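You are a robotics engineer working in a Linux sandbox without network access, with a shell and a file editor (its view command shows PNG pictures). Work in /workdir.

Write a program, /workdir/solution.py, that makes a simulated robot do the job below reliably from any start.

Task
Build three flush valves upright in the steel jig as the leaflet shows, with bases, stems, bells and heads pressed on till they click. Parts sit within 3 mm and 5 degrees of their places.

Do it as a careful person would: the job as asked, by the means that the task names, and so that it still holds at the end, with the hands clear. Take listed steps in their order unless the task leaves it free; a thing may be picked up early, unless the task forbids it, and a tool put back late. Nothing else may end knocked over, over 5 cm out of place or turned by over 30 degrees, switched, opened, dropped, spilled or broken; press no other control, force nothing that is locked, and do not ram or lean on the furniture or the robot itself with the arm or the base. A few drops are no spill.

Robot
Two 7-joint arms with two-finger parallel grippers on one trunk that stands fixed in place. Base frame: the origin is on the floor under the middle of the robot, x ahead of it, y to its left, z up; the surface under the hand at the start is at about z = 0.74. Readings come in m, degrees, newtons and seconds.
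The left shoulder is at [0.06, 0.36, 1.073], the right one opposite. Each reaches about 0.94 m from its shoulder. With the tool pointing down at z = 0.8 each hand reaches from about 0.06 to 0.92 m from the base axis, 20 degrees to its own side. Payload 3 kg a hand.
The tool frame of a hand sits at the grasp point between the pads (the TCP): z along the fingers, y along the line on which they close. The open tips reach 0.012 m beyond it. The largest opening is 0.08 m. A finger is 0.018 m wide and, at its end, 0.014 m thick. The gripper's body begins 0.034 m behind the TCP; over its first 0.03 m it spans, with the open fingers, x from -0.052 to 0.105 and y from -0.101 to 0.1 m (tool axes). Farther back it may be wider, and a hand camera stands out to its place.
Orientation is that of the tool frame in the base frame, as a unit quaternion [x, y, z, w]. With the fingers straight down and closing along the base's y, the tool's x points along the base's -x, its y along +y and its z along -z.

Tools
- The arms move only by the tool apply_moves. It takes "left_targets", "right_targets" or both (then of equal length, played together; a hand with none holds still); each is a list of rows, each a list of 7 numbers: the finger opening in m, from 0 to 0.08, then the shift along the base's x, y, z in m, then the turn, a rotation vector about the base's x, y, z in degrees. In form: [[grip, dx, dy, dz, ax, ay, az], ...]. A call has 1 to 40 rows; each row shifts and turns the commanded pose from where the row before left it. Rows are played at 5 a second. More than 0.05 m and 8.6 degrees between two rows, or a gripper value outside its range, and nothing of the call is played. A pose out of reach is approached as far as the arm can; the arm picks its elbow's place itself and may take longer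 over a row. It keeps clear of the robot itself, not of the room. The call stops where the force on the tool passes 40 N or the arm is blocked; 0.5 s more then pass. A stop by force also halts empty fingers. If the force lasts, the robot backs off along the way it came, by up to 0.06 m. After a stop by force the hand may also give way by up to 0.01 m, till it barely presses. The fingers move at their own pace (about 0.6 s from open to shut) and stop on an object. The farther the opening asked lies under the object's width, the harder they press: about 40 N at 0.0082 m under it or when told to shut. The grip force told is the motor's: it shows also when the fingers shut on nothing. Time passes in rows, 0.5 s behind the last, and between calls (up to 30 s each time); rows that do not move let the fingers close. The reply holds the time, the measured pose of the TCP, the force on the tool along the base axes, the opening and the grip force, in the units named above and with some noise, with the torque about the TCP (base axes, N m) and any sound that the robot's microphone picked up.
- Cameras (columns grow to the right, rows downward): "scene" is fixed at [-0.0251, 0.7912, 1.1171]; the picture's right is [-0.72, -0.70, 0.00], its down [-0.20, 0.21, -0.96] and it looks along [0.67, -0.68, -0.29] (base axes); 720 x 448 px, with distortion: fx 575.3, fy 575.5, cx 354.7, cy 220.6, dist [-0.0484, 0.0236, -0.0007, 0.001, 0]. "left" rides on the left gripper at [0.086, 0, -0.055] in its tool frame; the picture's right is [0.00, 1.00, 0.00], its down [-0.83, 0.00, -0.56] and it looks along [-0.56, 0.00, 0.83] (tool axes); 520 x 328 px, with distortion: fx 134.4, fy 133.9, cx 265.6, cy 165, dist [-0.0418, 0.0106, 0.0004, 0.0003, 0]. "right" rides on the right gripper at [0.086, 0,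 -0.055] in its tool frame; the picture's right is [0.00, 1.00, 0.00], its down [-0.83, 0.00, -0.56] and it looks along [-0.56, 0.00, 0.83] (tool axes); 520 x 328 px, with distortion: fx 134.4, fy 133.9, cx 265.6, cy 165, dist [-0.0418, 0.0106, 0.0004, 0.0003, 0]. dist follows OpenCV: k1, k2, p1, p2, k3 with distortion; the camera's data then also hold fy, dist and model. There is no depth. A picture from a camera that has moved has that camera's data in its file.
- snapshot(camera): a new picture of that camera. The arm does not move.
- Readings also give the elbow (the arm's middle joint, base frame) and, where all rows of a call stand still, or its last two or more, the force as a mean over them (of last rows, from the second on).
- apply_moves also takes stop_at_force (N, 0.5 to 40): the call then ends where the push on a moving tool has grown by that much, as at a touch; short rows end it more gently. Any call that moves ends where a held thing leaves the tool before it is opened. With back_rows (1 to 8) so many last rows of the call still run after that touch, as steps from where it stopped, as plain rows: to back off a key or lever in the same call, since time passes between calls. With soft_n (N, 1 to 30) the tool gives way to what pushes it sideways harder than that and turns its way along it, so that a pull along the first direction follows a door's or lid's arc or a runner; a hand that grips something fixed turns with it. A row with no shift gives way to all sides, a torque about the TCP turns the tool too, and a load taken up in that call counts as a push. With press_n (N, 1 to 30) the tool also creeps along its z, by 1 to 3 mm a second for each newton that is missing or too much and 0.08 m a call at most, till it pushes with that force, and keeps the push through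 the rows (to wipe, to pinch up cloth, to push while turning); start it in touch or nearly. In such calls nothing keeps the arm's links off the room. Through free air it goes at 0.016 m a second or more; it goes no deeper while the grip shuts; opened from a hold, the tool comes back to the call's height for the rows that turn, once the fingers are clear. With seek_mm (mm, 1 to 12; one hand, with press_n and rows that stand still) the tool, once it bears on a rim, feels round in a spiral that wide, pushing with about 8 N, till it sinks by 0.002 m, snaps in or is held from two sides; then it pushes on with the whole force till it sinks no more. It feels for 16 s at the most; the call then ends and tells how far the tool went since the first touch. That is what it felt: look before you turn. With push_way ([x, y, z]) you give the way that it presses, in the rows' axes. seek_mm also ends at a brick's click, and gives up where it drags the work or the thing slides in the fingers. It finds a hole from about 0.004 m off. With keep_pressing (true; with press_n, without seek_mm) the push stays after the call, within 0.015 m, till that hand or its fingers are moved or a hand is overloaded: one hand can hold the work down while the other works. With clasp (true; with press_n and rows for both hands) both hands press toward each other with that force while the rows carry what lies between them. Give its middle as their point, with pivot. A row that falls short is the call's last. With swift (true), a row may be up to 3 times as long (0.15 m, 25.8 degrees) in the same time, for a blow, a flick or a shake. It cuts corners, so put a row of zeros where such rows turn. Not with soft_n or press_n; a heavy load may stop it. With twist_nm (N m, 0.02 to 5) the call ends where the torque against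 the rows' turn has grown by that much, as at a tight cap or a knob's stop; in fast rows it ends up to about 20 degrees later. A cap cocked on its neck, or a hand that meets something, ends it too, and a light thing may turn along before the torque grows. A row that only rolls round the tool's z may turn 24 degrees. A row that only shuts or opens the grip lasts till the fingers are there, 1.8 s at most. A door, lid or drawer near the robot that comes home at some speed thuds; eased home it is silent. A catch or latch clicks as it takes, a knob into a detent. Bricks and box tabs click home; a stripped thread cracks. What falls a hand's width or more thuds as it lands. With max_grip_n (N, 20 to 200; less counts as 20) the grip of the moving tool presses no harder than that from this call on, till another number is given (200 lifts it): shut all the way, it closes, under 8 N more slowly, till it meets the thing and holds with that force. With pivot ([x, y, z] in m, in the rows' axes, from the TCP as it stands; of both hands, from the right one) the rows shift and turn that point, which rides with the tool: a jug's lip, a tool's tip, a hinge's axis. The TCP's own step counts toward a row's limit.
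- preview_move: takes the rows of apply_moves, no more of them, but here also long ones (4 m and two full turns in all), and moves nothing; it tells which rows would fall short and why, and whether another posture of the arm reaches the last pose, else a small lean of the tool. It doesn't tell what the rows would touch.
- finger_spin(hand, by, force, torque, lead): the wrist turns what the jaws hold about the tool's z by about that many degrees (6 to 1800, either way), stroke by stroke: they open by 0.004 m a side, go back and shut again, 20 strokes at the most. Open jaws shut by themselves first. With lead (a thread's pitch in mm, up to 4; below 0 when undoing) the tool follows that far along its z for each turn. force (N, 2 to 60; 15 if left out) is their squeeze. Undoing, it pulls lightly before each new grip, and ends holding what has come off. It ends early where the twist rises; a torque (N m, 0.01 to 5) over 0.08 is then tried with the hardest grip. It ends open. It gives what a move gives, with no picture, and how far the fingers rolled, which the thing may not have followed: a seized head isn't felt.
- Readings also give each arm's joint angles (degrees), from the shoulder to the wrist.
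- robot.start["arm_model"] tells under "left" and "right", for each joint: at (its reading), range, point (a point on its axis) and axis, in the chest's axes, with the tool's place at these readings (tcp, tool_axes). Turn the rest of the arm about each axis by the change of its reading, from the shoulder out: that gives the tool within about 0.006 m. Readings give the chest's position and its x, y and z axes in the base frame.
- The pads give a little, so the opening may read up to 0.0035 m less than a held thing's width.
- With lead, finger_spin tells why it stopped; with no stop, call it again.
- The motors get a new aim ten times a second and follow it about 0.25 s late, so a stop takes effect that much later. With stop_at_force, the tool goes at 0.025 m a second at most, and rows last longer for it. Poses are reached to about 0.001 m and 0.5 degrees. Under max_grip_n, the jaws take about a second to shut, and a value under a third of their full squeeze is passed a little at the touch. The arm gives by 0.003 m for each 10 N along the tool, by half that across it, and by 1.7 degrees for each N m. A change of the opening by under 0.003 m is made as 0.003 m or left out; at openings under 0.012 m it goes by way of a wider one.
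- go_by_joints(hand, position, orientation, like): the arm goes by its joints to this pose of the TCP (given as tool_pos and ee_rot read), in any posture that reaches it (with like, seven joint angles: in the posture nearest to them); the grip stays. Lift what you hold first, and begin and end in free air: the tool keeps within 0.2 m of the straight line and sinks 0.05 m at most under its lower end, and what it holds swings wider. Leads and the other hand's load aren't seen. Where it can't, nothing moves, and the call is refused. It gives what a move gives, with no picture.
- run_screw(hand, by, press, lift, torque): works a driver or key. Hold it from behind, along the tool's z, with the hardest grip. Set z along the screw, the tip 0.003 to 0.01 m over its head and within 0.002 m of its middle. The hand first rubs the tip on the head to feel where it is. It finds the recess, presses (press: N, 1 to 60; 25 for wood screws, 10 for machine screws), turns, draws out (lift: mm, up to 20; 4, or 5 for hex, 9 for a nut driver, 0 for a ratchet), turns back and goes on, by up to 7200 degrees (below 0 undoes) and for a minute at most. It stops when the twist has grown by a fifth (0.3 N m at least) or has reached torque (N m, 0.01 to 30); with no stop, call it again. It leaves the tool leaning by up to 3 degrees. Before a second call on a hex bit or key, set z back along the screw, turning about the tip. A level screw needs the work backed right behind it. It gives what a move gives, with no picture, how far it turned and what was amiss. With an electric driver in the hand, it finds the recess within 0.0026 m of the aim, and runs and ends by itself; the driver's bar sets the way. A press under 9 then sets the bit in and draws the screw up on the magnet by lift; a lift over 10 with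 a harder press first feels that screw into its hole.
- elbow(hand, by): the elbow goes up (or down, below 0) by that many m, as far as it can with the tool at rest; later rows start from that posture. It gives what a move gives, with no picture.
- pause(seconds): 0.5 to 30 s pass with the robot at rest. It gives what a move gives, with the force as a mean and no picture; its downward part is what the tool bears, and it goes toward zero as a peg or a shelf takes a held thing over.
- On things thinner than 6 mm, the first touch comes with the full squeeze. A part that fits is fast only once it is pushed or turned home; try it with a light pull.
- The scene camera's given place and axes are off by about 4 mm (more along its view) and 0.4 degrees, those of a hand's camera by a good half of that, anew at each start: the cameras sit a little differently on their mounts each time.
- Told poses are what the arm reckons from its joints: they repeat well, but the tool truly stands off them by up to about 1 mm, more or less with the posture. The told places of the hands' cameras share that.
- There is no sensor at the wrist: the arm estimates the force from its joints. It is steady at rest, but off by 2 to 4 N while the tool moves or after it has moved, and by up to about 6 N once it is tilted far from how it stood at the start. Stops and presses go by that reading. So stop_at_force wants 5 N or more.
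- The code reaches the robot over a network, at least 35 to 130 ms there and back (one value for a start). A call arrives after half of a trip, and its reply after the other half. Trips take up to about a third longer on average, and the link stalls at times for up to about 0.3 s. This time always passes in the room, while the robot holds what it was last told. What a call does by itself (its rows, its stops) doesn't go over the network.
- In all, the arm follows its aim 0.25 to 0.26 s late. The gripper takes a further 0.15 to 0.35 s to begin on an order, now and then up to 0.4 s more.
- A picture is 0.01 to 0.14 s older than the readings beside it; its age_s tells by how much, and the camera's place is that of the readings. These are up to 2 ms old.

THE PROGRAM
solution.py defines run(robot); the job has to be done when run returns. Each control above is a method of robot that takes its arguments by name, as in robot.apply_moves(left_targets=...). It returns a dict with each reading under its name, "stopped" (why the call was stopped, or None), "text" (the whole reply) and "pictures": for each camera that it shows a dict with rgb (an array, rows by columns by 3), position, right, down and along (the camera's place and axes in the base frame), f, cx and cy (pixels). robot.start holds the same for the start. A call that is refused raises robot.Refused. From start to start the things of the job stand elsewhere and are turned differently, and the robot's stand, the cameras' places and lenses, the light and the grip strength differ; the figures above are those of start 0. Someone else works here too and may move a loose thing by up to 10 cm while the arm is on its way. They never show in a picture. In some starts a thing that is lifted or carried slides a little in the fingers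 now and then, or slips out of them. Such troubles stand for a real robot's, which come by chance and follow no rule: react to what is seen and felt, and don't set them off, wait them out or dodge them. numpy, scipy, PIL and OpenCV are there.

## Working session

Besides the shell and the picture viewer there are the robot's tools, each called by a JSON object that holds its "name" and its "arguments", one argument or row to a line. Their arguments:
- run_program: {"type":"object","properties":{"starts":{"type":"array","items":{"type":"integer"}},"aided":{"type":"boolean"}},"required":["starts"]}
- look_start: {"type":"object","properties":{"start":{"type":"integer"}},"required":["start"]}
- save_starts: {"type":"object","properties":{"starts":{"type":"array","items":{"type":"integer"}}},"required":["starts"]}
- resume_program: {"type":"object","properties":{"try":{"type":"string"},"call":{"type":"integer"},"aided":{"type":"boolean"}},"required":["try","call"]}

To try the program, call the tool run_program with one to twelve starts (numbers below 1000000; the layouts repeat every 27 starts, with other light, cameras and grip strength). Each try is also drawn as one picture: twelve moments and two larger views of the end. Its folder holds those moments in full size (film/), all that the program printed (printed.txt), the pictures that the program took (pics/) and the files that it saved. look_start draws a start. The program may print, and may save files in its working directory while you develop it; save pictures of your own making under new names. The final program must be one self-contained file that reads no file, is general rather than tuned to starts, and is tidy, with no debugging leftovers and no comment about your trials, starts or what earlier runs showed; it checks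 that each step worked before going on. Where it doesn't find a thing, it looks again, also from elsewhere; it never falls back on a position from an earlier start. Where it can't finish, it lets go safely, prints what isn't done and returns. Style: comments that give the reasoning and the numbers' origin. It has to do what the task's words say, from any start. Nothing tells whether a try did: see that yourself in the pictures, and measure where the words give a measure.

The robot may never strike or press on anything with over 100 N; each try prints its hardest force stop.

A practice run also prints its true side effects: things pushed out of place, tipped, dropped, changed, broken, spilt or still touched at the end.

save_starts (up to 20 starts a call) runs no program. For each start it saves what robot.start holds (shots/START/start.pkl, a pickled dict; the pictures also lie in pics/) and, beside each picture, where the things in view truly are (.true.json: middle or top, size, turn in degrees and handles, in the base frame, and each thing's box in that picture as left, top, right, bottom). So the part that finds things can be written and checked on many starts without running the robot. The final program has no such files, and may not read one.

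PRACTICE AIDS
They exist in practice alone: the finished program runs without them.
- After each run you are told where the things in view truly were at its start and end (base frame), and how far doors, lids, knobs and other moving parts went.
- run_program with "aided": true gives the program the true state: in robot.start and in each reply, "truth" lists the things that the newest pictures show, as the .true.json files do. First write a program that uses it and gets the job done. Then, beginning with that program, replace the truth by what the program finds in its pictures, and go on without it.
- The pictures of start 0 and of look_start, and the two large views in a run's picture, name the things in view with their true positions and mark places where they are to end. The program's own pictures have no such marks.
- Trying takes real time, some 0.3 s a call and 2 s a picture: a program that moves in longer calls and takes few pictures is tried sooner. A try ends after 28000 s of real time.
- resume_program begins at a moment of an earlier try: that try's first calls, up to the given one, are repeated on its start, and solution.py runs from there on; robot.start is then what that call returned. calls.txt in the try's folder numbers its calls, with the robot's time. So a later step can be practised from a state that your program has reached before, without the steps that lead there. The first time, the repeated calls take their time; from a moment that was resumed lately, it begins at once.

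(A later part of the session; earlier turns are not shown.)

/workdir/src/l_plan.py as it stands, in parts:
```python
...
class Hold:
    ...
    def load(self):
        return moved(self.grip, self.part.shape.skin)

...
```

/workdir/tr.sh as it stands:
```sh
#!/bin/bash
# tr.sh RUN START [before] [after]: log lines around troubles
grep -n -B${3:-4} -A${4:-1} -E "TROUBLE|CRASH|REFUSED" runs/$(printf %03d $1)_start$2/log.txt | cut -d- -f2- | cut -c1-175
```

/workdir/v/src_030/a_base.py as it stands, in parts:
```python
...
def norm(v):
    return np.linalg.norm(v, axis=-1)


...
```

```bash
cd /workdir && ./tr.sh 36 117 10 4; for s in 115 119 120; do echo == $s; ./tr.sh 36 $s 4 3; done
```

```text
949 held #85 bell sup 0.60/63 [-0.7  0.  -0.7 -0.   0.2 -0. ] err[-0.5  0.4  1.1]/0  
953 held #86 bell sup 0.62/61 [ 0.1 -0.  -0.  -0.  -0.1 -0. ] err[-0.6  0.2  0.3]/0  
953 sight sup 0.00/0 [0. 0.] err[ 0.1  0.9 -0. ]/0 | held [ 0.2  0.1 -0.1 -0.  -0.  -0.1] err[-0.6  0.3  0.5]/0
956 above bell [  0.3  -0.2 223. ] F [-2.7 -0.6  0.8] 
966 touch bell [ 0.6 -0.3  1.9] F [-2.2 -1.1  0.4] STOP
969 HEARD apply  snap
969 press bell [ 1.7 -0.2  1. ] F [-2.3 -1.4  3.9] STOP
972 plan ----- bell right h75 p-82 cost 0.5  [ 616.  -366.5  806. ] call 673 real 1194 s
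984 seen #87 bell sup 0.70 0.70/80 [-0.4  0.9  0.1 -0.  -0.   0. ] err[-0.4  1.4  1.1]/0 
987 STOPPED apply_moves stopped in row 9 (right hand): the force on the tool passed its limit at 48 N (the readings are from after the stop); the commanded pose is now the mea
431.6  870.7]
1020 furniture right mat sup 0.88/851 [-0.6  0.2  0. ]
1020 check bell sup 0.14/532 moved 2.4 err[17.5 51.5  1.7]/0
1020 found #88 bell sup 0.81/566 [ 596.6 -417.   806.3] tilt 0 err[-0.4  0.   1.3]/0
1020 plan ----- bell right h76 p-75 cost 0.6  [ 596.6 -417.   806.3] call 704 real 1236 s
== 115
508 seen #41 seal sup 0.73 0.73/38 [-0.9 -0.1  0.   0.  -0.  -0. ] err[-2.   0.4 -0.7]/0 
511 seen #42 seal sup 0.80 0.71/39 [-0.9 -0.2  0.   0.  -0.  -0. ] err[-2.   0.3 -0.7]/0 
517 grip gap 57.0 8.0 [ 0.2 -0.   0.3 -0.2 -0.3 -0.1] [-2.2 -1.2 -0.6]
519 STOPPED apply_moves stopped in row 2 (left hand): the held thing left the tool; the commanded pose is now the measured one
91:519 trouble TROUBLE the seal slipped out of the fingers call 365 [666.6 183.1 787.3]
552 furniture left mat sup 0.73/1170 [-0.9 -0.3  0.1]
552 found #43 seal sup 0.86/235 [666.2 184.4 759.8] tilt 0 err[-1.8  1.4 -0.2]/0
552 plan ----- seal left h10 p0 cost 0.7  [667.4 377.4 760.7] call 387 real 644 s
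-
716 seen #62 stem sup 0.79 0.75/114 [-0.2 -0.   0.1 -0.   0.   0.1] err[-1.8 -0.1 -0.6]/93 
718 seen #63 stem sup 0.80 0.73/88 [-0.2 -0.   0.1 -0.   0.   0.1] err[-1.8 -0.1 -0.5]/93 0.81@2 0.81@2 0.81@2
725 grip gap 22.6 34.6 [-0.2  0.3  0.2 -0.   0.1 -0.3] [ 0.4 -0.2  0.5]
728 held #64 stem sup 0.55/17 [ 0.1 -0.2  0.4  0.1  0.5  0.3] err[-0.9 -1.1  0. ]/93 L *0.41@2 
40.8 968.8] [ 5.6 39.4  8.1 92.  75.7 75.5 50.9]
743 post dist 214 along -0.83
745 held #65 stem sup 0.61/98 [ 0.5  0.   2.5 -0.   0.7 -0. ] err[ 0.   0.1 -0.2]/0  W
751 held #66 stem sup 0.60/119 [-0.  -0.  -0.2  0.  -0.6  0. ] err[ 0.2  1.4 -0.2]/1  W
-
863 seen #75 bell sup 0.82 0.79/118 [-0.2  0.2  0.   0.  -0.  -0. ] err[-1.2  0.1  0.1]/94 
866 seen #76 bell sup 0.84 0.82/112 [-0.1  0.3  0.2 -0.  -0.   0. ] err[-1.2  0.2  0.3]/94 
872 grip gap 66.2 35.0 [-0.2 -0.2  0.   0.2  0.2 -0.4] [ 0.  -1.2 -0.7]
875 held #77 bell sup 0.65/59 [ 0.6 -0.5  0.2 -0.   0.  -0.1] err[-1.1  1.5 -0. ]/94 L  
0.2 26.2  9.4 91.1 78.3 86.1 63.3]
884 held #78 bell sup 0.77/58 [-0.9 -0.1 -0.   0.   0.   0.3] err[-0.5  1.1  0.2]/1 L  
887 held #79 bell sup 0.74/58 [ 0.  0. -0.  0. -0.  0.] err[0.1 1.2 0.6]/0  
887 sight sup 0.00/0 [-0.  0.] err[ 1.1  1.1 -0. ]/0 | held [ 0.   0.1 -0.1  0.  -0.1  0.1] err[-0.1  1.3  0.6]/0
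== 119
708 held #67 stem sup 0.51/37 [-0.1 -0.   0.2 -0.   0.2  0. ] err[0.1 1.  0.3]/91  
715 held #68 stem sup 0.37/36 [ 0.   0.  -0.2  0.  -0.2 -0. ] err[0.2 0.1 0.5]/95  
719 touch stem [0.5 0.1 0.3] F [0.1 0.5 2. ] STOP
726 placed #69 stem sup 0.23/125 [ 3.3  3.9  0.1 -0.1  0.1 -1.1] err[-16.8 -15.7  -0.1]/96
326.4  916.9]
752 found #70 stem sup 0.49/758 [ 783.6 -334.7  762.7] tilt 95 err[ 0.6  0.3 -1.3]/96
752 plan ----- stem right h119 p-89 cost 1.2  [ 783.6 -334.7  762.7] call 558 real 940 s
768 seen #71 stem sup 0.66 0.66/123 [-0.1  0.4 -0.  -0.  -0.  -0. ] err[ 0.4  0.6 -1.3]/96 
-
929 HEARD apply  snap
929 press bell [ 0.9 -0.2  0.3] F [0.7 2.1 2.2] STOP
933 plan ----- bell right h75 p-89 cost 0.7  [ 498.1 -442.7  781.4] call 673 real 1152 s
941 seen #89 bell sup 0.10 0.10/107 [ 0.1  0.1  0.  -0.  -0.   0. ]  0.10@2 0.09@14 0.12@3
454.   882.7]
967 furniture right mat sup 0.81/791 [-0.7 -0.2  0. ]
967 check head sup 0.19/576 moved 2.7 
967 found #90 bell sup 0.78/543 [ 523.4 -536.3  775.7] tilt 93 
== 120
537 seen #52 stem sup 0.55 0.55/125 [ 0.   0.2 -0.  -0.  -0.   0. ] err[-0.6  0.7  0. ]/0 
540 seen #53 stem sup 0.60 0.60/126 [-0.1  0.4  0.  -0.  -0.   0. ] err[-0.7  0.9  0. ]/0 
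548 grip gap 23.9 33.7 [ 0.1  0.2 -0.2 -0.2  0.4  0.2] [ 0.5  0.4 -0.5]
551 held #54 stem sup 0.53/102 [ 0.8 -0.1 -0.1  0.   0.2  0. ] err[-0.1  0.9 -0.3]/0  
5.   21.5  53.1 157.7 -81.6 146.4 -34. ]
5.   21.5  53.1 157.7 -81.6 146.4 -34. ]
566 post dist 214 along 0.85
569 held #55 stem sup 0.66/189 [ 1.1  0.3 -0.3 -0.1  0.1  0. ] err[ 0.4 -0.4  0.2]/0  W
574 held #56 stem sup 0.65/217 [-0.1  0.2 -0.1 -0.1 -0.2 -0. ] err[-0.1 -0.6  0.4]/0  W
-
971 HEARD apply  snap
971 press head [-0.2  0.6  1.5] F [0.7 1.4 1.1] STOP
974 plan ----- head right h16 p0 cost 0.4  [ 503.7 -320.4  761.7] call 703 real 1275 s
981 seen #97 head sup 0.15 0.15/105 [-0.   0.2 -0.   0.  -0.  -0.2]  0.20@18 0.16@17 0.19@7
315.4  823.8]
1010 furniture right mat sup 0.87/851 [-0.9  0.2 -0.1]
1010 found #98 head sup 0.82/534 [ 510.  -463.3  762.1] tilt 1 
1010 plan ----- head right h17 p0 cost 0.8  [ 510.  -463.3  762.1] call 729 real 1310 s
```

```bash
cd /workdir && cat dm.py; python dm.py 36:118 57 59 60 61 f; ls runs/036_start118/pics | head -5; ls runs/036_start118/pics | wc -l; python - <<'E'
import json
t=json.load(open('/workdir/shots/10/pics/000_right.true.json')) if 0 else None
import glob
for f in glob.glob('/workdir/shots/10/**/*.true.json',recursive=True):
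    d=json.load(open(f))
    for x in (d['things'] if isinstance(d,dict) else d):
        if 'stem' in x['name'] or 'basket' in x['name']: print(f[-24:],x)
E
```

```text
# usage: dm.py RUN[:start] n1 n2 ... [f|z]  -> v/a.png  (montage of overlay pictures; f full, z zoom)
import sys,glob,cv2,numpy as np,os
run=glob.glob('runs/%03d_start%s'%(int(sys.argv[1].split(':')[0]),sys.argv[1].split(':')[1] if ':' in sys.argv[1] else '*'))[0]
args=sys.argv[2:]; full='f' in args; zoom='z' in args; args=[a for a in args if a.isdigit()]
ims=[]
for n in args:
    f=glob.glob(run+'/d%03d_*.jpg'%int(n))[0]; im=cv2.imread(f)
    if zoom: im=cv2.resize(im[150:400,290:510],None,fx=1.7,fy=1.7,interpolation=cv2.INTER_CUBIC)
    elif not full: im=im[:400,190:610]
    else: im=cv2.resize(im[:420],(624,336),interpolation=cv2.INTER_AREA)
    cv2.putText(im,os.path.basename(f)[:-4],(3,14),0,.5,(0,255,255),1); ims.append(im)
cols=min(len(ims),2 if full else 3)
while len(ims)%cols: ims.append(ims[0]*0)
cv2.imwrite('v/a.png',np.vstack([np.hstack(ims[i:i+cols]) for i in range(0,len(ims),cols)]))
000_left.json
000_left.png
000_right.json
000_right.png
000_scene.json
404
pics/000_scene.true.json {'name': 'overflow stem', 'centre': [0.731, -0.213, 0.866], 'size': [0.059, 0.059, 0.238], 'yaw': -90.0, 'tilt': 0, 'foot_top_z': [0.747, 0.985], 'box': [412, 145, 439, 254]}
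pics/000_scene.true.json {'name': 'overflow stem', 'centre': [0.856, -0.405, 0.78], 'size': [0.059, 0.059, 0.238], 'yaw': 1.0, 'tilt': 90, 'foot_top_z': [0.749, 0.811], 'box': [492, 238, 601, 303]}
pics/000_scene.true.json {'name': 'overflow stem', 'centre': [0.813, -0.312, 0.764], 'size': [0.059, 0.059, 0.238], 'yaw': 167.0, 'tilt': 95, 'foot_top_z': [0.713, 0.815], 'box': [448, 237, 535, 294]}
pics/000_right.true.json {'name': 'overflow stem', 'centre': [0.731, -0.213, 0.866], 'size': [0.059, 0.059, 0.238], 'yaw': -90.0, 'tilt': 0, 'foot_top_z': [0.747, 0.985], 'box': [293, 156, 324, 226]}
pics/000_right.true.json {'name': 'overflow stem', 'centre': [0.856, -0.405, 0.78], 'size': [0.059, 0.059, 0.238], 'yaw': 1.0, 'tilt': 90, 'foot_top_z': [0.749, 0.811], 'box': [214, 184, 278, 199]}
pics/000_right.true.json {'name': 'overflow stem', 'centre': [0.813, -0.312, 0.764], 'size': [0.059, 0.059, 0.238], 'yaw': 167.0, 'tilt': 95, 'foot_top_z': [0.713, 0.815], 'box': [238, 171, 302, 187]}
/pics/000_left.true.json {'name': 'overflow stem', 'centre': [0.731, -0.213, 0.866], 'size': [0.059, 0.059, 0.238], 'yaw': -90.0, 'tilt': 0, 'foot_top_z': [0.747, 0.985], 'box': [25, 181, 152, 280]}
/pics/000_left.true.json {'name': 'overflow stem', 'centre': [0.856, -0.405, 0.78], 'size': [0.059, 0.059, 0.238], 'yaw': 1.0, 'tilt': 90, 'foot_top_z': [0.749, 0.811], 'box': [64, 205, 141, 223]}
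/pics/000_left.true.json {'name': 'overflow stem', 'centre': [0.813, -0.312, 0.764], 'size': [0.059, 0.059, 0.238], 'yaw': 167.0, 'tilt': 95, 'foot_top_z': [0.713, 0.815], 'box': [85, 193, 159, 211]}
```

View /workdir/v/a.png

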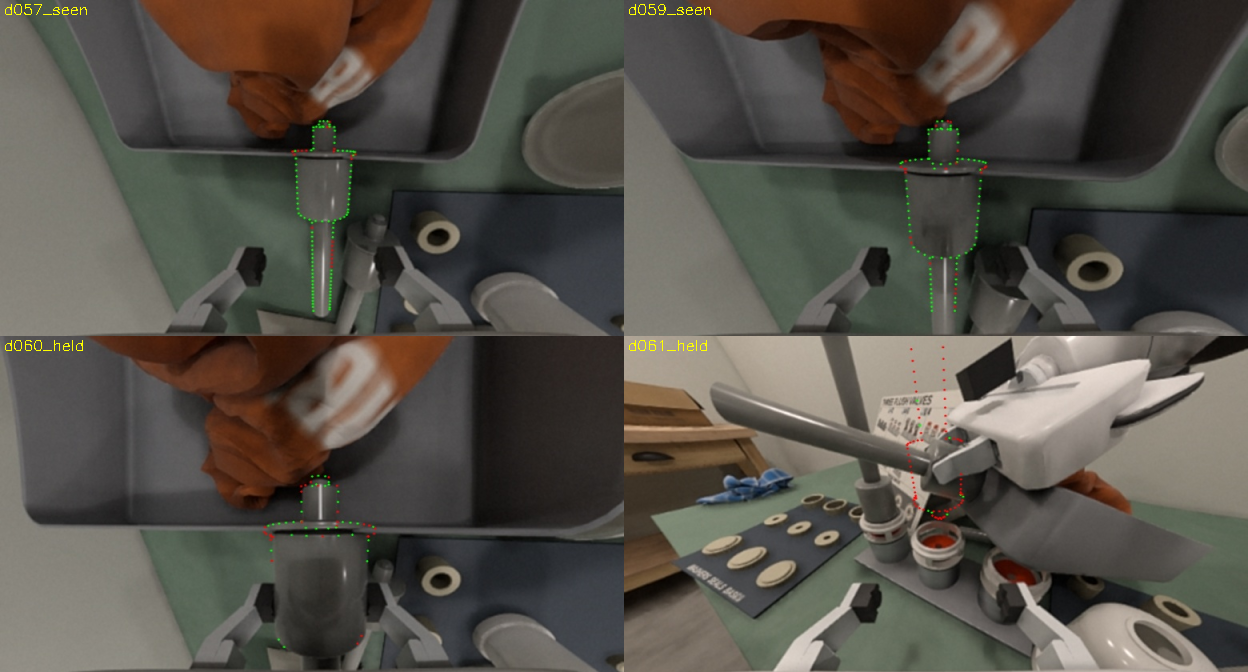

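```bash
cd /workdir && sed -n 440,465p runs/036_start118/calls.txt | cut -c1-200; cat runs/035_start112/solution.py 2>/dev/null | head -60; ls runs/035_start112 | head; cat dev.py | head -80
```

```text
440 600.0 s apply_moves
441 603.0 s apply_moves
442 605.4 s go_by_joints
443 606.6 s go_by_joints
444 607.7 s pause
445 607.8 s snapshot
446 609.5 s apply_moves
447 610.7 s pause
448 610.8 s snapshot
449 612.3 s apply_moves
450 613.5 s pause
451 613.6 s snapshot
452 616.7 s apply_moves
453 617.5 s apply_moves
454 618.4 s apply_moves
455 619.2 s apply_moves
456 620.6 s apply_moves
457 621.7 s apply_moves
458 622.7 s apply_moves
459 624.8 s apply_moves
460 626.0 s pause
461 626.1 s snapshot
462 628.2 s go_by_joints
463 629.9 s go_by_joints
464 633.6 s go_by_joints
465 635.6 s go_by_joints
import numpy as np
def run(robot):
    def base():
        t=robot.snapshot(camera='left'); t=t['truth']; t=t['things'] if isinstance(t,dict) else t
        x=min([x for x in t if 'base' in x['name']],key=lambda x:np.linalg.norm(np.subtract(x['centre'],[.62,.335,.79])))
        return np.round(np.array(x['centre'])*1e3,1),x['tilt']
    def mv(tag,rows,**k):
        r=robot.apply_moves(left_targets=rows,**k)
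        print(tag,np.round(np.array(r['left_tool_pos'])*1e3,1),'gap %.1f'%(r['left_finger_gap']*1e3),r['left_finger_force'],r['left_wrist_force'],(r['stopped'] or '')[:60],*base())
    s=robot.start; print(s['left_tool_pos'],s['left_finger_gap'],s['left_wrist_force'],s['left_ee_rot'],*base())
    Z=[0]*6
    mv('close',[[.047]+Z]*2)
    mv('close',[[.047]+Z]*2)
    for dz in (0,0,.001,.001,-.001,-.001,-.001,-.001):
        mv('open',[[.072]+Z]*2+[[.072,0,0,dz,0,0,0]]*1)
        mv(' close',[[.047]+Z]*4)
calls.txt
film
film.png
pics
printed.txt
solution.py
import numpy as np, time
from scipy.spatial.transform import Rotation as Rot
DOWN=np.array([[-1.,0,0],[0,1,0],[0,0,-1]])
def Rz(a): return Rot.from_euler('z',a,degrees=True).as_matrix()
def Ry(a): return Rot.from_euler('y',a,degrees=True).as_matrix()
def Rx(a): return Rot.from_euler('x',a,degrees=True).as_matrix()
class Dev:
    def __init__(s,robot):
        s.r=robot; s.verbose=True; s.last=robot.start; s.grip={'left':s.last['left_finger_gap'],'right':s.last['right_finger_gap']}
        for h in s.grip: s.grip[h]=min(.08,s.grip[h])
    def pose(s,h): return np.array(s.last[h+'_tool_pos']),Rot.from_quat(s.last[h+'_ee_rot']).as_matrix()
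    def rows(s,h,p,R,grip=None,step=.04,astep=8):
        p0,R0=s.pose(h)
        if R is None:R=R0
        if grip is not None: s.grip[h]=grip
        d=np.array(p)-p0; rv=Rot.from_matrix(R@R0.T).as_rotvec(degrees=True)
        n=int(max(1,np.ceil(np.linalg.norm(d)/step),np.ceil(np.linalg.norm(rv)/astep)))
        return [[s.grip[h],*(d/n),*(rv/n)]]*n
    def show(s,h,tag=''):
        l=s.last
        if s.verbose: print(tag,'t',l['clock'],l[h+'_tool_pos'],np.round(Rot.from_matrix(s.pose(h)[1]@DOWN.T).as_rotvec(degrees=True),1),'F',l[h+'_wrist_force'],'M',l[h+'_moment'],'gap',l[h+'_finger_gap'],l[h+'_finger_force'],'q',l[h+'_joint angles'],[x[:90] for x in l['text'].split('\n') if not x.startswith(('left_','right_','clock','chest','left joints','right joints'))])
    def go(s,h,p,R=None,grip=None,step=.04,astep=8,tag='',**kw):
        rows=[list(map(float,r)) for r in s.rows(h,p,R,grip,step,astep)]
        s.last=s.r.apply_moves(**{h+'_targets':rows},**kw); s.show(h,tag); return s.last
    def by(s,h,d,**kw): return s.go(h,s.pose(h)[0]+np.array(d),None,**kw)
    def snap(s,c):
        r=s.r.snapshot(camera=c); return r['pictures'][c]
    def hold(s,h,grip=None,n=1,tag='',**kw):
        if grip is not None: s.grip[h]=grip
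        s.last=s.r.apply_moves(**{h+'_targets':[[s.grip[h],0,0,0,0,0,0]]*n},**kw); s.show(h,tag); return s.last
    def truth(s,name,cam='scene',near=None):
        r=s.r.snapshot(camera=cam)
        t=r.get('truth')
        if isinstance(t,dict): t=t['things']
        print('   TRUTH',name,[(x['centre'],x['yaw'],x['tilt']) for x in t if name in x['name'] and (near is None or np.hypot(*(np.array(x['centre'])-near)[:2])<.06)])
        return [x for x in t if name in x['name']]
exec(open('/workdir/src/a_base.py').read()); exec(open('/workdir/src/k_chain.py').read())
def postures(ch,T,n=60,seed=0):
    rng=np.random.default_rng(seed)
    q0=np.radians(rng.uniform([-60,-20,-60,60,-150,10,-180],[60,70,60,140,150,150,100],(n,7)))
    q,ok=ch.solve(np.broadcast_to(T,(n,4,4)),q0,40,.5); q=q[ok]
    return q[np.argsort(-ch.margin(q))]
```

```bash
cd /workdir && cp solution.py v/solution_036.py && cat > solution.py <<'E'
import numpy as np, cv2
from scipy.spatial.transform import Rotation as Rot
def run(robot):
    def stem():
        t=robot.snapshot(camera='right'); im=t['pictures']['right']['rgb']; t=t['truth']; t=t['things'] if isinstance(t,dict) else t
        x=min([x for x in t if 'stem' in x['name']],key=lambda x:np.linalg.norm(np.subtract(x['centre'],[.856,-.38,.8])))
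        ims.append(im); return np.round(np.array(x['centre'])*1e3,1),x['tilt'],x['yaw']
    ims=[]
    def mv(tag,rows,**k):
        r=robot.apply_moves(right_targets=[[float(v) for v in x] for x in rows],**k)
        print(tag,np.round(np.array(r['right_tool_pos'])*1e3,1),'gap %.1f'%(r['right_finger_gap']*1e3),r['right_wrist_force'],r['right_moment'],(r['stopped'] or '')[:60],*stem())
    s=robot.start; print(s['right_tool_pos'],s['right_finger_gap'],s['right_wrist_force'],np.round(Rot.from_quat(s['right_ee_rot']).as_matrix(),2).tolist(),*stem())
    g=.034
    for i in range(5): mv('pull',[[g,0,.004,0,0,0,0]]*2+[[g,0,0,0,0,0,0]]*2)
    cv2.imwrite('m.png',np.vstack([np.hstack([im[:260,100:420,::-1] for im in ims[i:i+3]]) for i in (0,3)]))
E
```

```text
(no output)
```

{"name": "resume_program", "arguments": {
  "try": "036_start118",
  "call": 457,
  "aided": true
}}

```text
start 118: the program ran to its end; ended at 630 s after 11 calls; force stops 0; side effects: fv stem2 is still touched; fv stem3 is still touched; picture: runs/037_start118/film.png
truly, at the start (base frame, m): outlet washer middle [0.509, 0.421, 0.759], turned -85.0 degrees; disc seal middle [0.61, 0.429, 0.76], turned -85.0 degrees; outlet washer middle [0.516, 0.325, 0.759], turned -85.0 degrees; disc seal middle [0.618, 0.333, 0.76], turned -85.0 degrees; outlet washer middle [0.524, 0.228, 0.759], turned -85.0 degrees; disc seal middle [0.626, 0.236, 0.76], turned -85.0 degrees; outlet base middle [0.716, 0.438, 0.787], turned -85.0 degrees; overflow stem middle [0.731, -0.213, 0.866], turned -90.0 degrees; valve bell middle [0.619, -0.213, 0.805], turned -90.0 degrees; lifting head middle [0.488, -0.079, 0.754], turned 167.0 degrees; outlet base middle [0.724, 0.341, 0.787],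 turned -60.0 degrees; overflow stem middle [0.856, -0.404, 0.78], turned 0.0 degrees; valve bell middle [0.619, -0.31, 0.805], turned -50.0 degrees; lifting head middle [0.447, -0.385, 0.758], turned -52.0 degrees; outlet base middle [0.731, 0.244, 0.787], turned -35.0 degrees; overflow stem middle [0.813, -0.312, 0.764], turned 167.0 degrees
truly, at the end (base frame, m): outlet washer middle [0.64, 0.121, 0.801], turned -106.0 degrees; disc seal middle [0.641, 0.011, 0.812], turned -116.0 degrees; outlet washer middle [0.64, -0.099, 0.801], turned -109.0 degrees; disc seal middle [0.639, 0.121, 0.812], turned -86.0 degrees; outlet washer middle [0.64, 0.011, 0.801], turned -107.0 degrees; disc seal middle [0.64, -0.099, 0.812], turned -96.0 degrees; outlet base middle [0.64, -0.099, 0.797], turned -149.0 degrees; overflow stem middle [0.639, 0.121, 0.928], turned -81.0 degrees; valve bell middle [0.619, -0.212, 0.805], turned -90.0 degrees; lifting head middle [0.488, -0.079, 0.754], turned 167.0 degrees; outlet base middle [0.64, 0.121, 0.797], turned -81.0 degrees; overflow stem middle [0.854, -0.366, 0.78], turned -1.0 degrees; valve bell middle [0.619, -0.309, 0.805], turned -50.0 degrees; lifting head middle [0.447, -0.385, 0.758], turned -52.0 degrees; outlet base middle [0.64, 0.011, 0.797], turned -35.0 degrees; overflow stem middle [0.81, -0.301, 0.764], turned 167.0 degrees
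[0.8522, -0.4492, 0.7824] 0.0525 [0.3, -0.8, -0.1] [[-0.09, -0.98, 0.18], [-0.96, 0.04, -0.27], [0.26, -0.19, -0.95]] [ 854. -404.  780.] 90 -1.0
pull [ 852.2 -441.4  782.3] gap 52.5 [-0.4, -2.5, -0.7] [0.37, -0.19, -0.08]  [ 854. -396.  780.] 90 -1.0
pull [ 852.4 -434.1  782.5] gap 52.5 [-0.2, -3.3, -1.5] [0.25, -0.03, -0.08]  [ 854. -389.  780.] 90 -1.0
pull [ 852.2 -425.   782.4] gap 52.5 [-1.6, 0.0, -1.0] [0.17, -0.29, -0.07]  [ 854. -380.  780.] 90 -1.0
pull [ 852.  -417.4  782.2] gap 52.5 [1.1, -3.4, -1.2] [0.27, -0.14, 0.0]  [ 854. -373.  780.] 90 -1.0
pull [ 852.1 -411.   782.4] gap 52.5 [1.2, -5.3, -0.4] [0.32, -0.09, 0.11]  [ 854. -366.  780.] 90 -1.0
```

View /workdir/runs/037_start118/m.png

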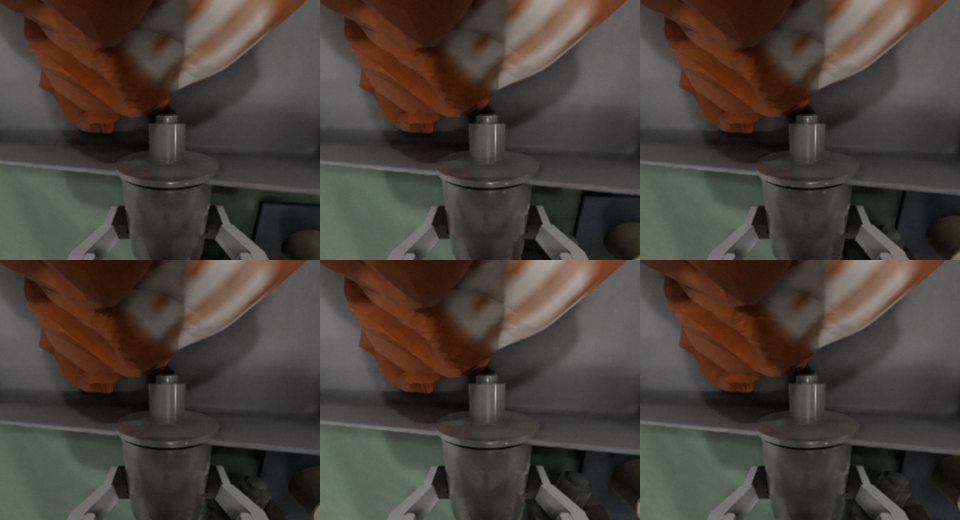

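```bash
cd /workdir && cat > exp_head.py <<'E'
import numpy as np, cv2
from scipy.spatial.transform import Rotation as Rot
ims=[]; g=.034; R=[None]
def stem(pic=True):
    t=R[0].snapshot(camera='right'); im=t['pictures']['right']['rgb']; t=t['truth']; t=t['things'] if isinstance(t,dict) else t
    x=min([x for x in t if 'stem' in x['name']],key=lambda x:np.linalg.norm(np.subtract(x['centre'],[.856,-.42,.8])))
    if pic: ims.append(im)
    return np.round(np.array(x['centre'])*1e3,1),x['tilt'],x['yaw']
def mv(tag,rows,pic=True,**k):
    r=R[0].apply_moves(right_targets=[[g]+[float(v) for v in x] for x in rows],**k)
    print(tag,np.round(np.array(r['right_tool_pos'])*1e3,1),'gap %.1f'%(r['right_finger_gap']*1e3),r['right_wrist_force'],r['right_moment'],(r['stopped'] or '')[:40],*stem(pic))
    return r
Z=[[0]*6]*2
def sheet():
    while len(ims)%4: ims.append(ims[0]*0)
    cv2.imwrite('m.png',np.vstack([np.hstack([im[:260,120:400,::-1] for im in ims[i:i+4]]) for i in range(0,len(ims),4)]))
E
cat exp_head.py - > solution.py <<'E'
def run(robot):
    R[0]=robot; stem()
    mv('lift',[[0,0,.005,0,0,0]]*4+Z)
    robot.pause(seconds=30); mv('wait',Z)
    for i in range(5):
        mv('roll',[[0,0,0,0,5,0]]*3+[[0,0,0,0,-5,0]]*6+[[0,0,0,0,5,0]]*3+Z)
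    sheet()
E
```

```text
(no output)
```

{"name": "resume_program", "arguments": {
  "try": "036_start118",
  "call": 457,
  "aided": true
}}

```text
start 118: the program ran to its end; ended at 672 s after 16 calls; force stops 0; side effects: fv bell2 is still touched; picture: runs/038_start118/film.png
truly, at the start (base frame, m): outlet washer middle [0.509, 0.421, 0.759], turned -85.0 degrees; disc seal middle [0.61, 0.429, 0.76], turned -85.0 degrees; outlet washer middle [0.516, 0.325, 0.759], turned -85.0 degrees; disc seal middle [0.618, 0.333, 0.76], turned -85.0 degrees; outlet washer middle [0.524, 0.228, 0.759], turned -85.0 degrees; disc seal middle [0.626, 0.236, 0.76], turned -85.0 degrees; outlet base middle [0.716, 0.438, 0.787], turned -85.0 degrees; overflow stem middle [0.731, -0.213, 0.866], turned -90.0 degrees; valve bell middle [0.619, -0.213, 0.805], turned -90.0 degrees; lifting head middle [0.488, -0.079, 0.754], turned 167.0 degrees; outlet base middle [0.724, 0.341, 0.787], turned -60.0 degrees; overflow stem middle [0.856, -0.404, 0.78], turned 0.0 degrees; valve bell middle [0.619, -0.31, 0.805], turned -50.0 degrees; lifting head middle [0.447, -0.385, 0.758], turned -52.0 degrees; outlet base middle [0.731, 0.244, 0.787], turned -35.0 degrees; overflow stem middle [0.813, -0.312, 0.764], turned 167.0 degrees
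truly, at the end (base frame, m): disc seal middle [0.641, 0.011, 0.812], turned -116.0 degrees; disc seal middle [0.639, 0.121, 0.812], turned -86.0 degrees; disc seal middle [0.64, -0.099, 0.812], turned -96.0 degrees; outlet base middle [0.64, -0.099, 0.797], turned -149.0 degrees; overflow stem middle [0.639, 0.121, 0.928], turned -81.0 degrees; valve bell middle [0.619, -0.213, 0.805], turned -90.0 degrees; lifting head middle [0.488, -0.079, 0.754], turned 167.0 degrees; outlet base middle [0.64, 0.121, 0.797], turned -81.0 degrees; overflow stem middle [0.877, -0.404, 0.781], turned -4.0 degrees; valve bell middle [0.618, -0.31, 0.805], turned -50.0 degrees; lifting head middle [0.447, -0.385, 0.758], turned -52.0 degrees; outlet base middle [0.64, 0.011, 0.797], turned -35.0 degrees; overflow stem middle [0.813, -0.312, 0.764], turned 167.0 degrees; valve bell middle [0.599, -0.515, 0.776], turned -87.0 degrees; lifting head middle [0.479, -0.469, 0.756], turned -165.0 degrees; work t-shirt middle [0.877, -0.64, 0.782], its own corners (two of the hem, then the upper outer ends) [[0.869, -0.769, 0.751], [0.859, -0.625, 0.745], [1.005, -0.736, 0.745], [0.805, -0.713, 0.745]], the middle of its top edge [0.917, -0.512, 0.747], 13% lying open
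lift [ 851.9 -449.7  801.8] gap 52.5 [-0.2, -0.9, -5.4] [0.47, 0.02, -0.03]  [ 853. -405.  802.] 87 -64.0
wait [ 852.1 -449.7  802.2] gap 52.5 [-0.1, 0.1, -4.4] [0.07, -0.12, -0.02]  [ 854. -405.  803.] 87 -66.0
roll [ 851.7 -449.   803.6] gap 52.8 [0.3, -0.2, -3.0] [-0.07, -0.62, 0.22]  [ 854. -404.  796.] 90 -5.0
roll [ 850.8 -448.9  802.6] gap 51.9 [-1.0, -0.4, -3.3] [0.3, -0.45, -0.06]  [ 855. -404.  790.] 89 -28.0
roll [ 851.5 -447.3  814.8] gap 24.9 [-3.6, 0.4, 4.9] [0.21, -0.06, 0.06] stopped in row 10 (right hand): the held [ 870. -403.  781.] 90 -2.0
roll [ 852.  -448.1  813.1] gap 34.2 [0.6, -1.2, -0.9] [0.22, -0.11, -0.02] stopped in row 10 (right hand): the arm  [ 877. -404.  781.] 90 -4.0
roll [ 852.4 -448.6  816.1] gap 34.2 [0.3, -0.5, -1.1] [0.28, 0.01, 0.03] stopped in row 8 (right hand): the arm w [ 877. -404.  781.] 90 -4.0
```

View /workdir/runs/038_start118/m.png

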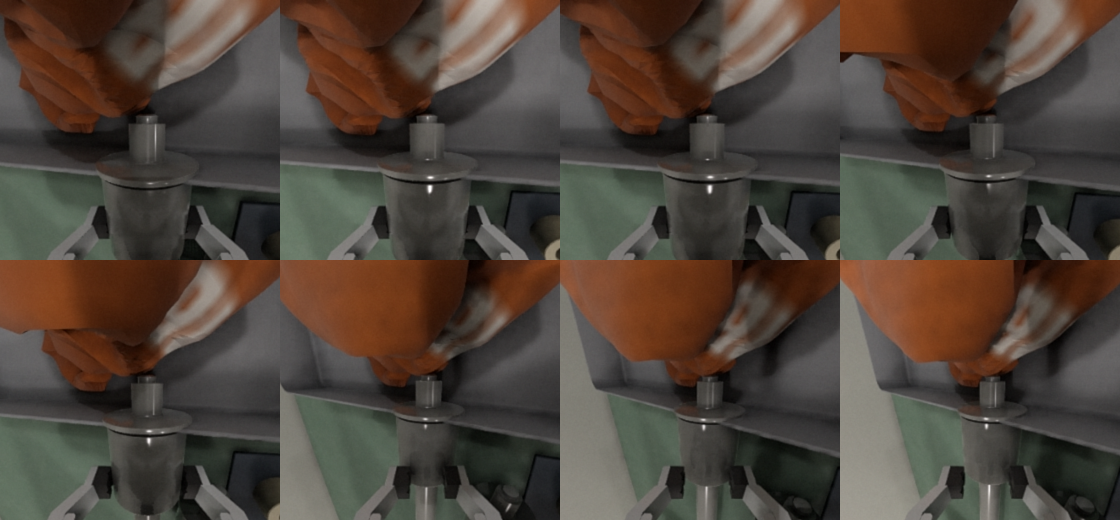

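```bash
cd /workdir; cat exp_head.py - > solution.py <<'E'
def run(robot):
    R[0]=robot; stem()
    for i in range(4): mv('down',[[0,0,-.002,0,0,0]]*2+Z,i==3)
    for i in range(3): mv('pull',[[0,.003,0,0,0,0]]*2+Z)
    mv('back',[[0,-.003,0,0,0,0]]*6+Z,False)
    for a in (3,-3,-3): mv('yaw',[[0,0,0,0,0,a]]*3+Z)
    sheet()
E
```

```text
(no output)
```

{"name": "resume_program", "arguments": {
  "try": "036_start118",
  "call": 457,
  "aided": true
}}

```text
start 118: the program ran to its end; ended at 641 s after 23 calls; force stops 0; side effects: fv stem2 is still touched; picture: runs/039_start118/film.png
truly, at the start (base frame, m): outlet washer middle [0.509, 0.421, 0.759], turned -85.0 degrees; disc seal middle [0.61, 0.429, 0.76], turned -85.0 degrees; outlet washer middle [0.516, 0.325, 0.759], turned -85.0 degrees; disc seal middle [0.618, 0.333, 0.76], turned -85.0 degrees; outlet washer middle [0.524, 0.228, 0.759], turned -85.0 degrees; disc seal middle [0.626, 0.236, 0.76], turned -85.0 degrees; outlet base middle [0.716, 0.438, 0.787], turned -85.0 degrees; overflow stem middle [0.731, -0.213, 0.866], turned -90.0 degrees; valve bell middle [0.619, -0.213, 0.805], turned -90.0 degrees; lifting head middle [0.488, -0.079, 0.754], turned 167.0 degrees; outlet base middle [0.724, 0.341, 0.787], turned -60.0 degrees; overflow stem middle [0.856, -0.404, 0.78], turned 0.0 degrees; valve bell middle [0.619, -0.31, 0.805], turned -50.0 degrees; lifting head middle [0.447, -0.385, 0.758], turned -52.0 degrees; outlet base middle [0.731, 0.244, 0.787], turned -35.0 degrees; overflow stem middle [0.813, -0.312, 0.764], turned 167.0 degrees
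truly, at the end (base frame, m): disc seal middle [0.641, 0.011, 0.812], turned -116.0 degrees; disc seal middle [0.639, 0.121, 0.812], turned -86.0 degrees; disc seal middle [0.64, -0.099, 0.812], turned -96.0 degrees; outlet base middle [0.64, -0.099, 0.797], turned -149.0 degrees; overflow stem middle [0.639, 0.121, 0.928], turned -81.0 degrees; valve bell middle [0.619, -0.213, 0.805], turned -90.0 degrees; lifting head middle [0.488, -0.079, 0.754], turned 167.0 degrees; outlet base middle [0.64, 0.121, 0.797], turned -81.0 degrees; overflow stem middle [0.864, -0.405, 0.775], turned 55.0 degrees; valve bell middle [0.619, -0.31, 0.805], turned -50.0 degrees; lifting head middle [0.447, -0.385, 0.758], turned -52.0 degrees; outlet base middle [0.64, 0.011, 0.797], turned -35.0 degrees; overflow stem middle [0.813, -0.312, 0.764], turned 167.0 degrees; valve bell middle [0.599, -0.515, 0.776], turned -87.0 degrees; lifting head middle [0.479, -0.469, 0.756], turned -165.0 degrees; work t-shirt middle [0.853, -0.644, 0.789], its own corners (two of the hem, then the upper outer ends) [[0.836, -0.771, 0.757], [0.835, -0.628, 0.749], [0.966, -0.753, 0.752], [0.78, -0.711, 0.751]], the middle of its top edge [0.904, -0.522, 0.748], 13% lying open
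down [ 852.3 -449.2  782.3] gap 52.5 [-2.8, -0.8, 6.0] [0.26, 0.1, -0.05]  [ 854. -404.  780.] 90 0.0
down [ 853.  -449.2  782.1] gap 52.5 [-4.5, -1.0, 12.1] [0.26, 0.16, -0.09]  [ 855. -404.  780.] 90 2.0
down [ 853.3 -449.1  781.8] gap 52.5 [-6.0, -1.6, 18.0] [0.17, 0.23, -0.11]  [ 855. -404.  779.] 90 8.0
down [ 854.  -448.7  781. ] gap 52.5 [-7.3, -0.2, 21.9] [0.0, 0.09, -0.22]  [ 856. -404.  778.] 91 26.0
pull [ 854.9 -445.7  779. ] gap 52.5 [-2.5, -4.8, 19.0] [-0.14, 0.14, -0.01]  [ 857. -401.  774.] 93 63.0
pull [ 854.8 -439.9  778.8] gap 52.5 [0.0, -6.9, 16.9] [-0.07, -0.05, -0.07]  [ 857. -395.  774.] 93 65.0
pull [ 854.9 -434.4  778.1] gap 52.5 [0.4, -5.8, 16.3] [-0.19, -0.05, -0.14]  [ 858. -390.  774.] 93 66.0
back [ 855.7 -445.3  778.7] gap 52.5 [2.3, 5.4, 15.4] [0.19, -0.1, -0.01]  [ 858. -400.  775.] 92 60.0
yaw [ 854.7 -448.2  777.9] gap 52.5 [-1.1, 0.5, 14.7] [0.25, 0.02, -0.79]  [ 851. -403.  774.] 93 75.0
yaw [ 855.5 -448.8  777.9] gap 52.5 [2.2, -2.7, 15.2] [0.15, 0.14, 0.77]  [ 856. -404.  774.] 92 67.0
yaw [ 855.7 -449.2  778. ] gap 52.5 [0.8, -1.2, 15.7] [0.08, 0.12, 0.55]  [ 864. -405.  775.] 92 55.0
```

```bash
cd /workdir && cat exp_head.py - > solution.py <<'E'
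def run(robot):
    R[0]=robot; stem()
    mv('lift',[[0,0,.005,0,0,0]]*3+Z)
    for i in range(3):
        for k in range(4): robot.pause(seconds=30)
        mv('wait',Z)
    for i in range(3):
        for k in range(5): robot.apply_moves(right_targets=[[g,0,0,s*.012,0,0,0] for s in (1,-1)*20])
        mv('shake',Z)
    sheet()
E
```

```text
(no output)
```

{"name": "resume_program", "arguments": {
  "try": "036_start118",
  "call": 457,
  "aided": true
}}

```text
start 118: the program ran to its end; ended at 1128 s after 42 calls; force stops 0; side effects: fv stem2 is still touched; picture: runs/040_start118/film.png
truly, at the start (base frame, m): outlet washer middle [0.509, 0.421, 0.759], turned -85.0 degrees; disc seal middle [0.61, 0.429, 0.76], turned -85.0 degrees; outlet washer middle [0.516, 0.325, 0.759], turned -85.0 degrees; disc seal middle [0.618, 0.333, 0.76], turned -85.0 degrees; outlet washer middle [0.524, 0.228, 0.759], turned -85.0 degrees; disc seal middle [0.626, 0.236, 0.76], turned -85.0 degrees; outlet base middle [0.716, 0.438, 0.787], turned -85.0 degrees; overflow stem middle [0.731, -0.213, 0.866], turned -90.0 degrees; valve bell middle [0.619, -0.213, 0.805], turned -90.0 degrees; lifting head middle [0.488, -0.079, 0.754], turned 167.0 degrees; outlet base middle [0.724, 0.341, 0.787], turned -60.0 degrees; overflow stem middle [0.856, -0.404, 0.78], turned 0.0 degrees; valve bell middle [0.619, -0.31, 0.805], turned -50.0 degrees; lifting head middle [0.447, -0.385, 0.758], turned -52.0 degrees; outlet base middle [0.731, 0.244, 0.787], turned -35.0 degrees; overflow stem middle [0.813, -0.312, 0.764], turned 167.0 degrees
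truly, at the end (base frame, m): disc seal middle [0.641, 0.011, 0.812], turned -116.0 degrees; disc seal middle [0.639, 0.121, 0.812], turned -86.0 degrees; disc seal middle [0.64, -0.099, 0.812], turned -96.0 degrees; outlet base middle [0.64, -0.099, 0.797], turned -149.0 degrees; overflow stem middle [0.639, 0.121, 0.928], turned -81.0 degrees; valve bell middle [0.619, -0.213, 0.805], turned -90.0 degrees; lifting head middle [0.488, -0.079, 0.754], turned 167.0 degrees; outlet base middle [0.64, 0.121, 0.797], turned -81.0 degrees; overflow stem middle [0.855, -0.405, 0.79], turned -15.0 degrees; valve bell middle [0.619, -0.31, 0.805], turned -50.0 degrees; lifting head middle [0.447, -0.385, 0.758], turned -52.0 degrees; outlet base middle [0.64, 0.011, 0.797], turned -35.0 degrees; overflow stem middle [0.813, -0.312, 0.764], turned 167.0 degrees; valve bell middle [0.599, -0.515, 0.776], turned -87.0 degrees; lifting head middle [0.479, -0.469, 0.756], turned -165.0 degrees; laundry tub middle [0.9, -0.637, 0.77], turned -3.0 degrees
lift [ 851.8 -449.1  796.6] gap 52.5 [-0.7, -0.2, -5.4] [0.46, -0.08, -0.09]  [ 854. -404.  797.] 87 -56.0
wait [ 852.4 -448.9  797.5] gap 52.5 [-0.7, -0.1, -3.5] [-0.03, 0.04, 0.09]  [ 854. -404.  797.] 88 -51.0
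wait [ 852.4 -448.9  797.5] gap 52.5 [-0.6, 0.1, -3.2] [-0.01, 0.06, 0.08]  [ 854. -404.  796.] 88 -46.0
wait [ 852.4 -448.9  797.5] gap 52.5 [-0.9, 0.2, -3.1] [-0.02, 0.03, 0.1]  [ 854. -404.  796.] 89 -39.0
shake [ 852.6 -448.7  797.7] gap 52.2 [0.1, 0.0, -2.5] [-0.04, 0.01, 0.02]  [ 855. -404.  794.] 89 -58.0
shake [ 852.3 -449.2  798. ] gap 52.2 [0.6, -0.6, -2.4] [-0.03, 0.14, 0.02]  [ 855. -405.  792.] 90 -47.0
shake [ 852.  -449.1  797.9] gap 52.2 [1.2, 0.2, -2.0] [0.05, -0.03, 0.09]  [ 855. -405.  790.] 90 -15.0
```

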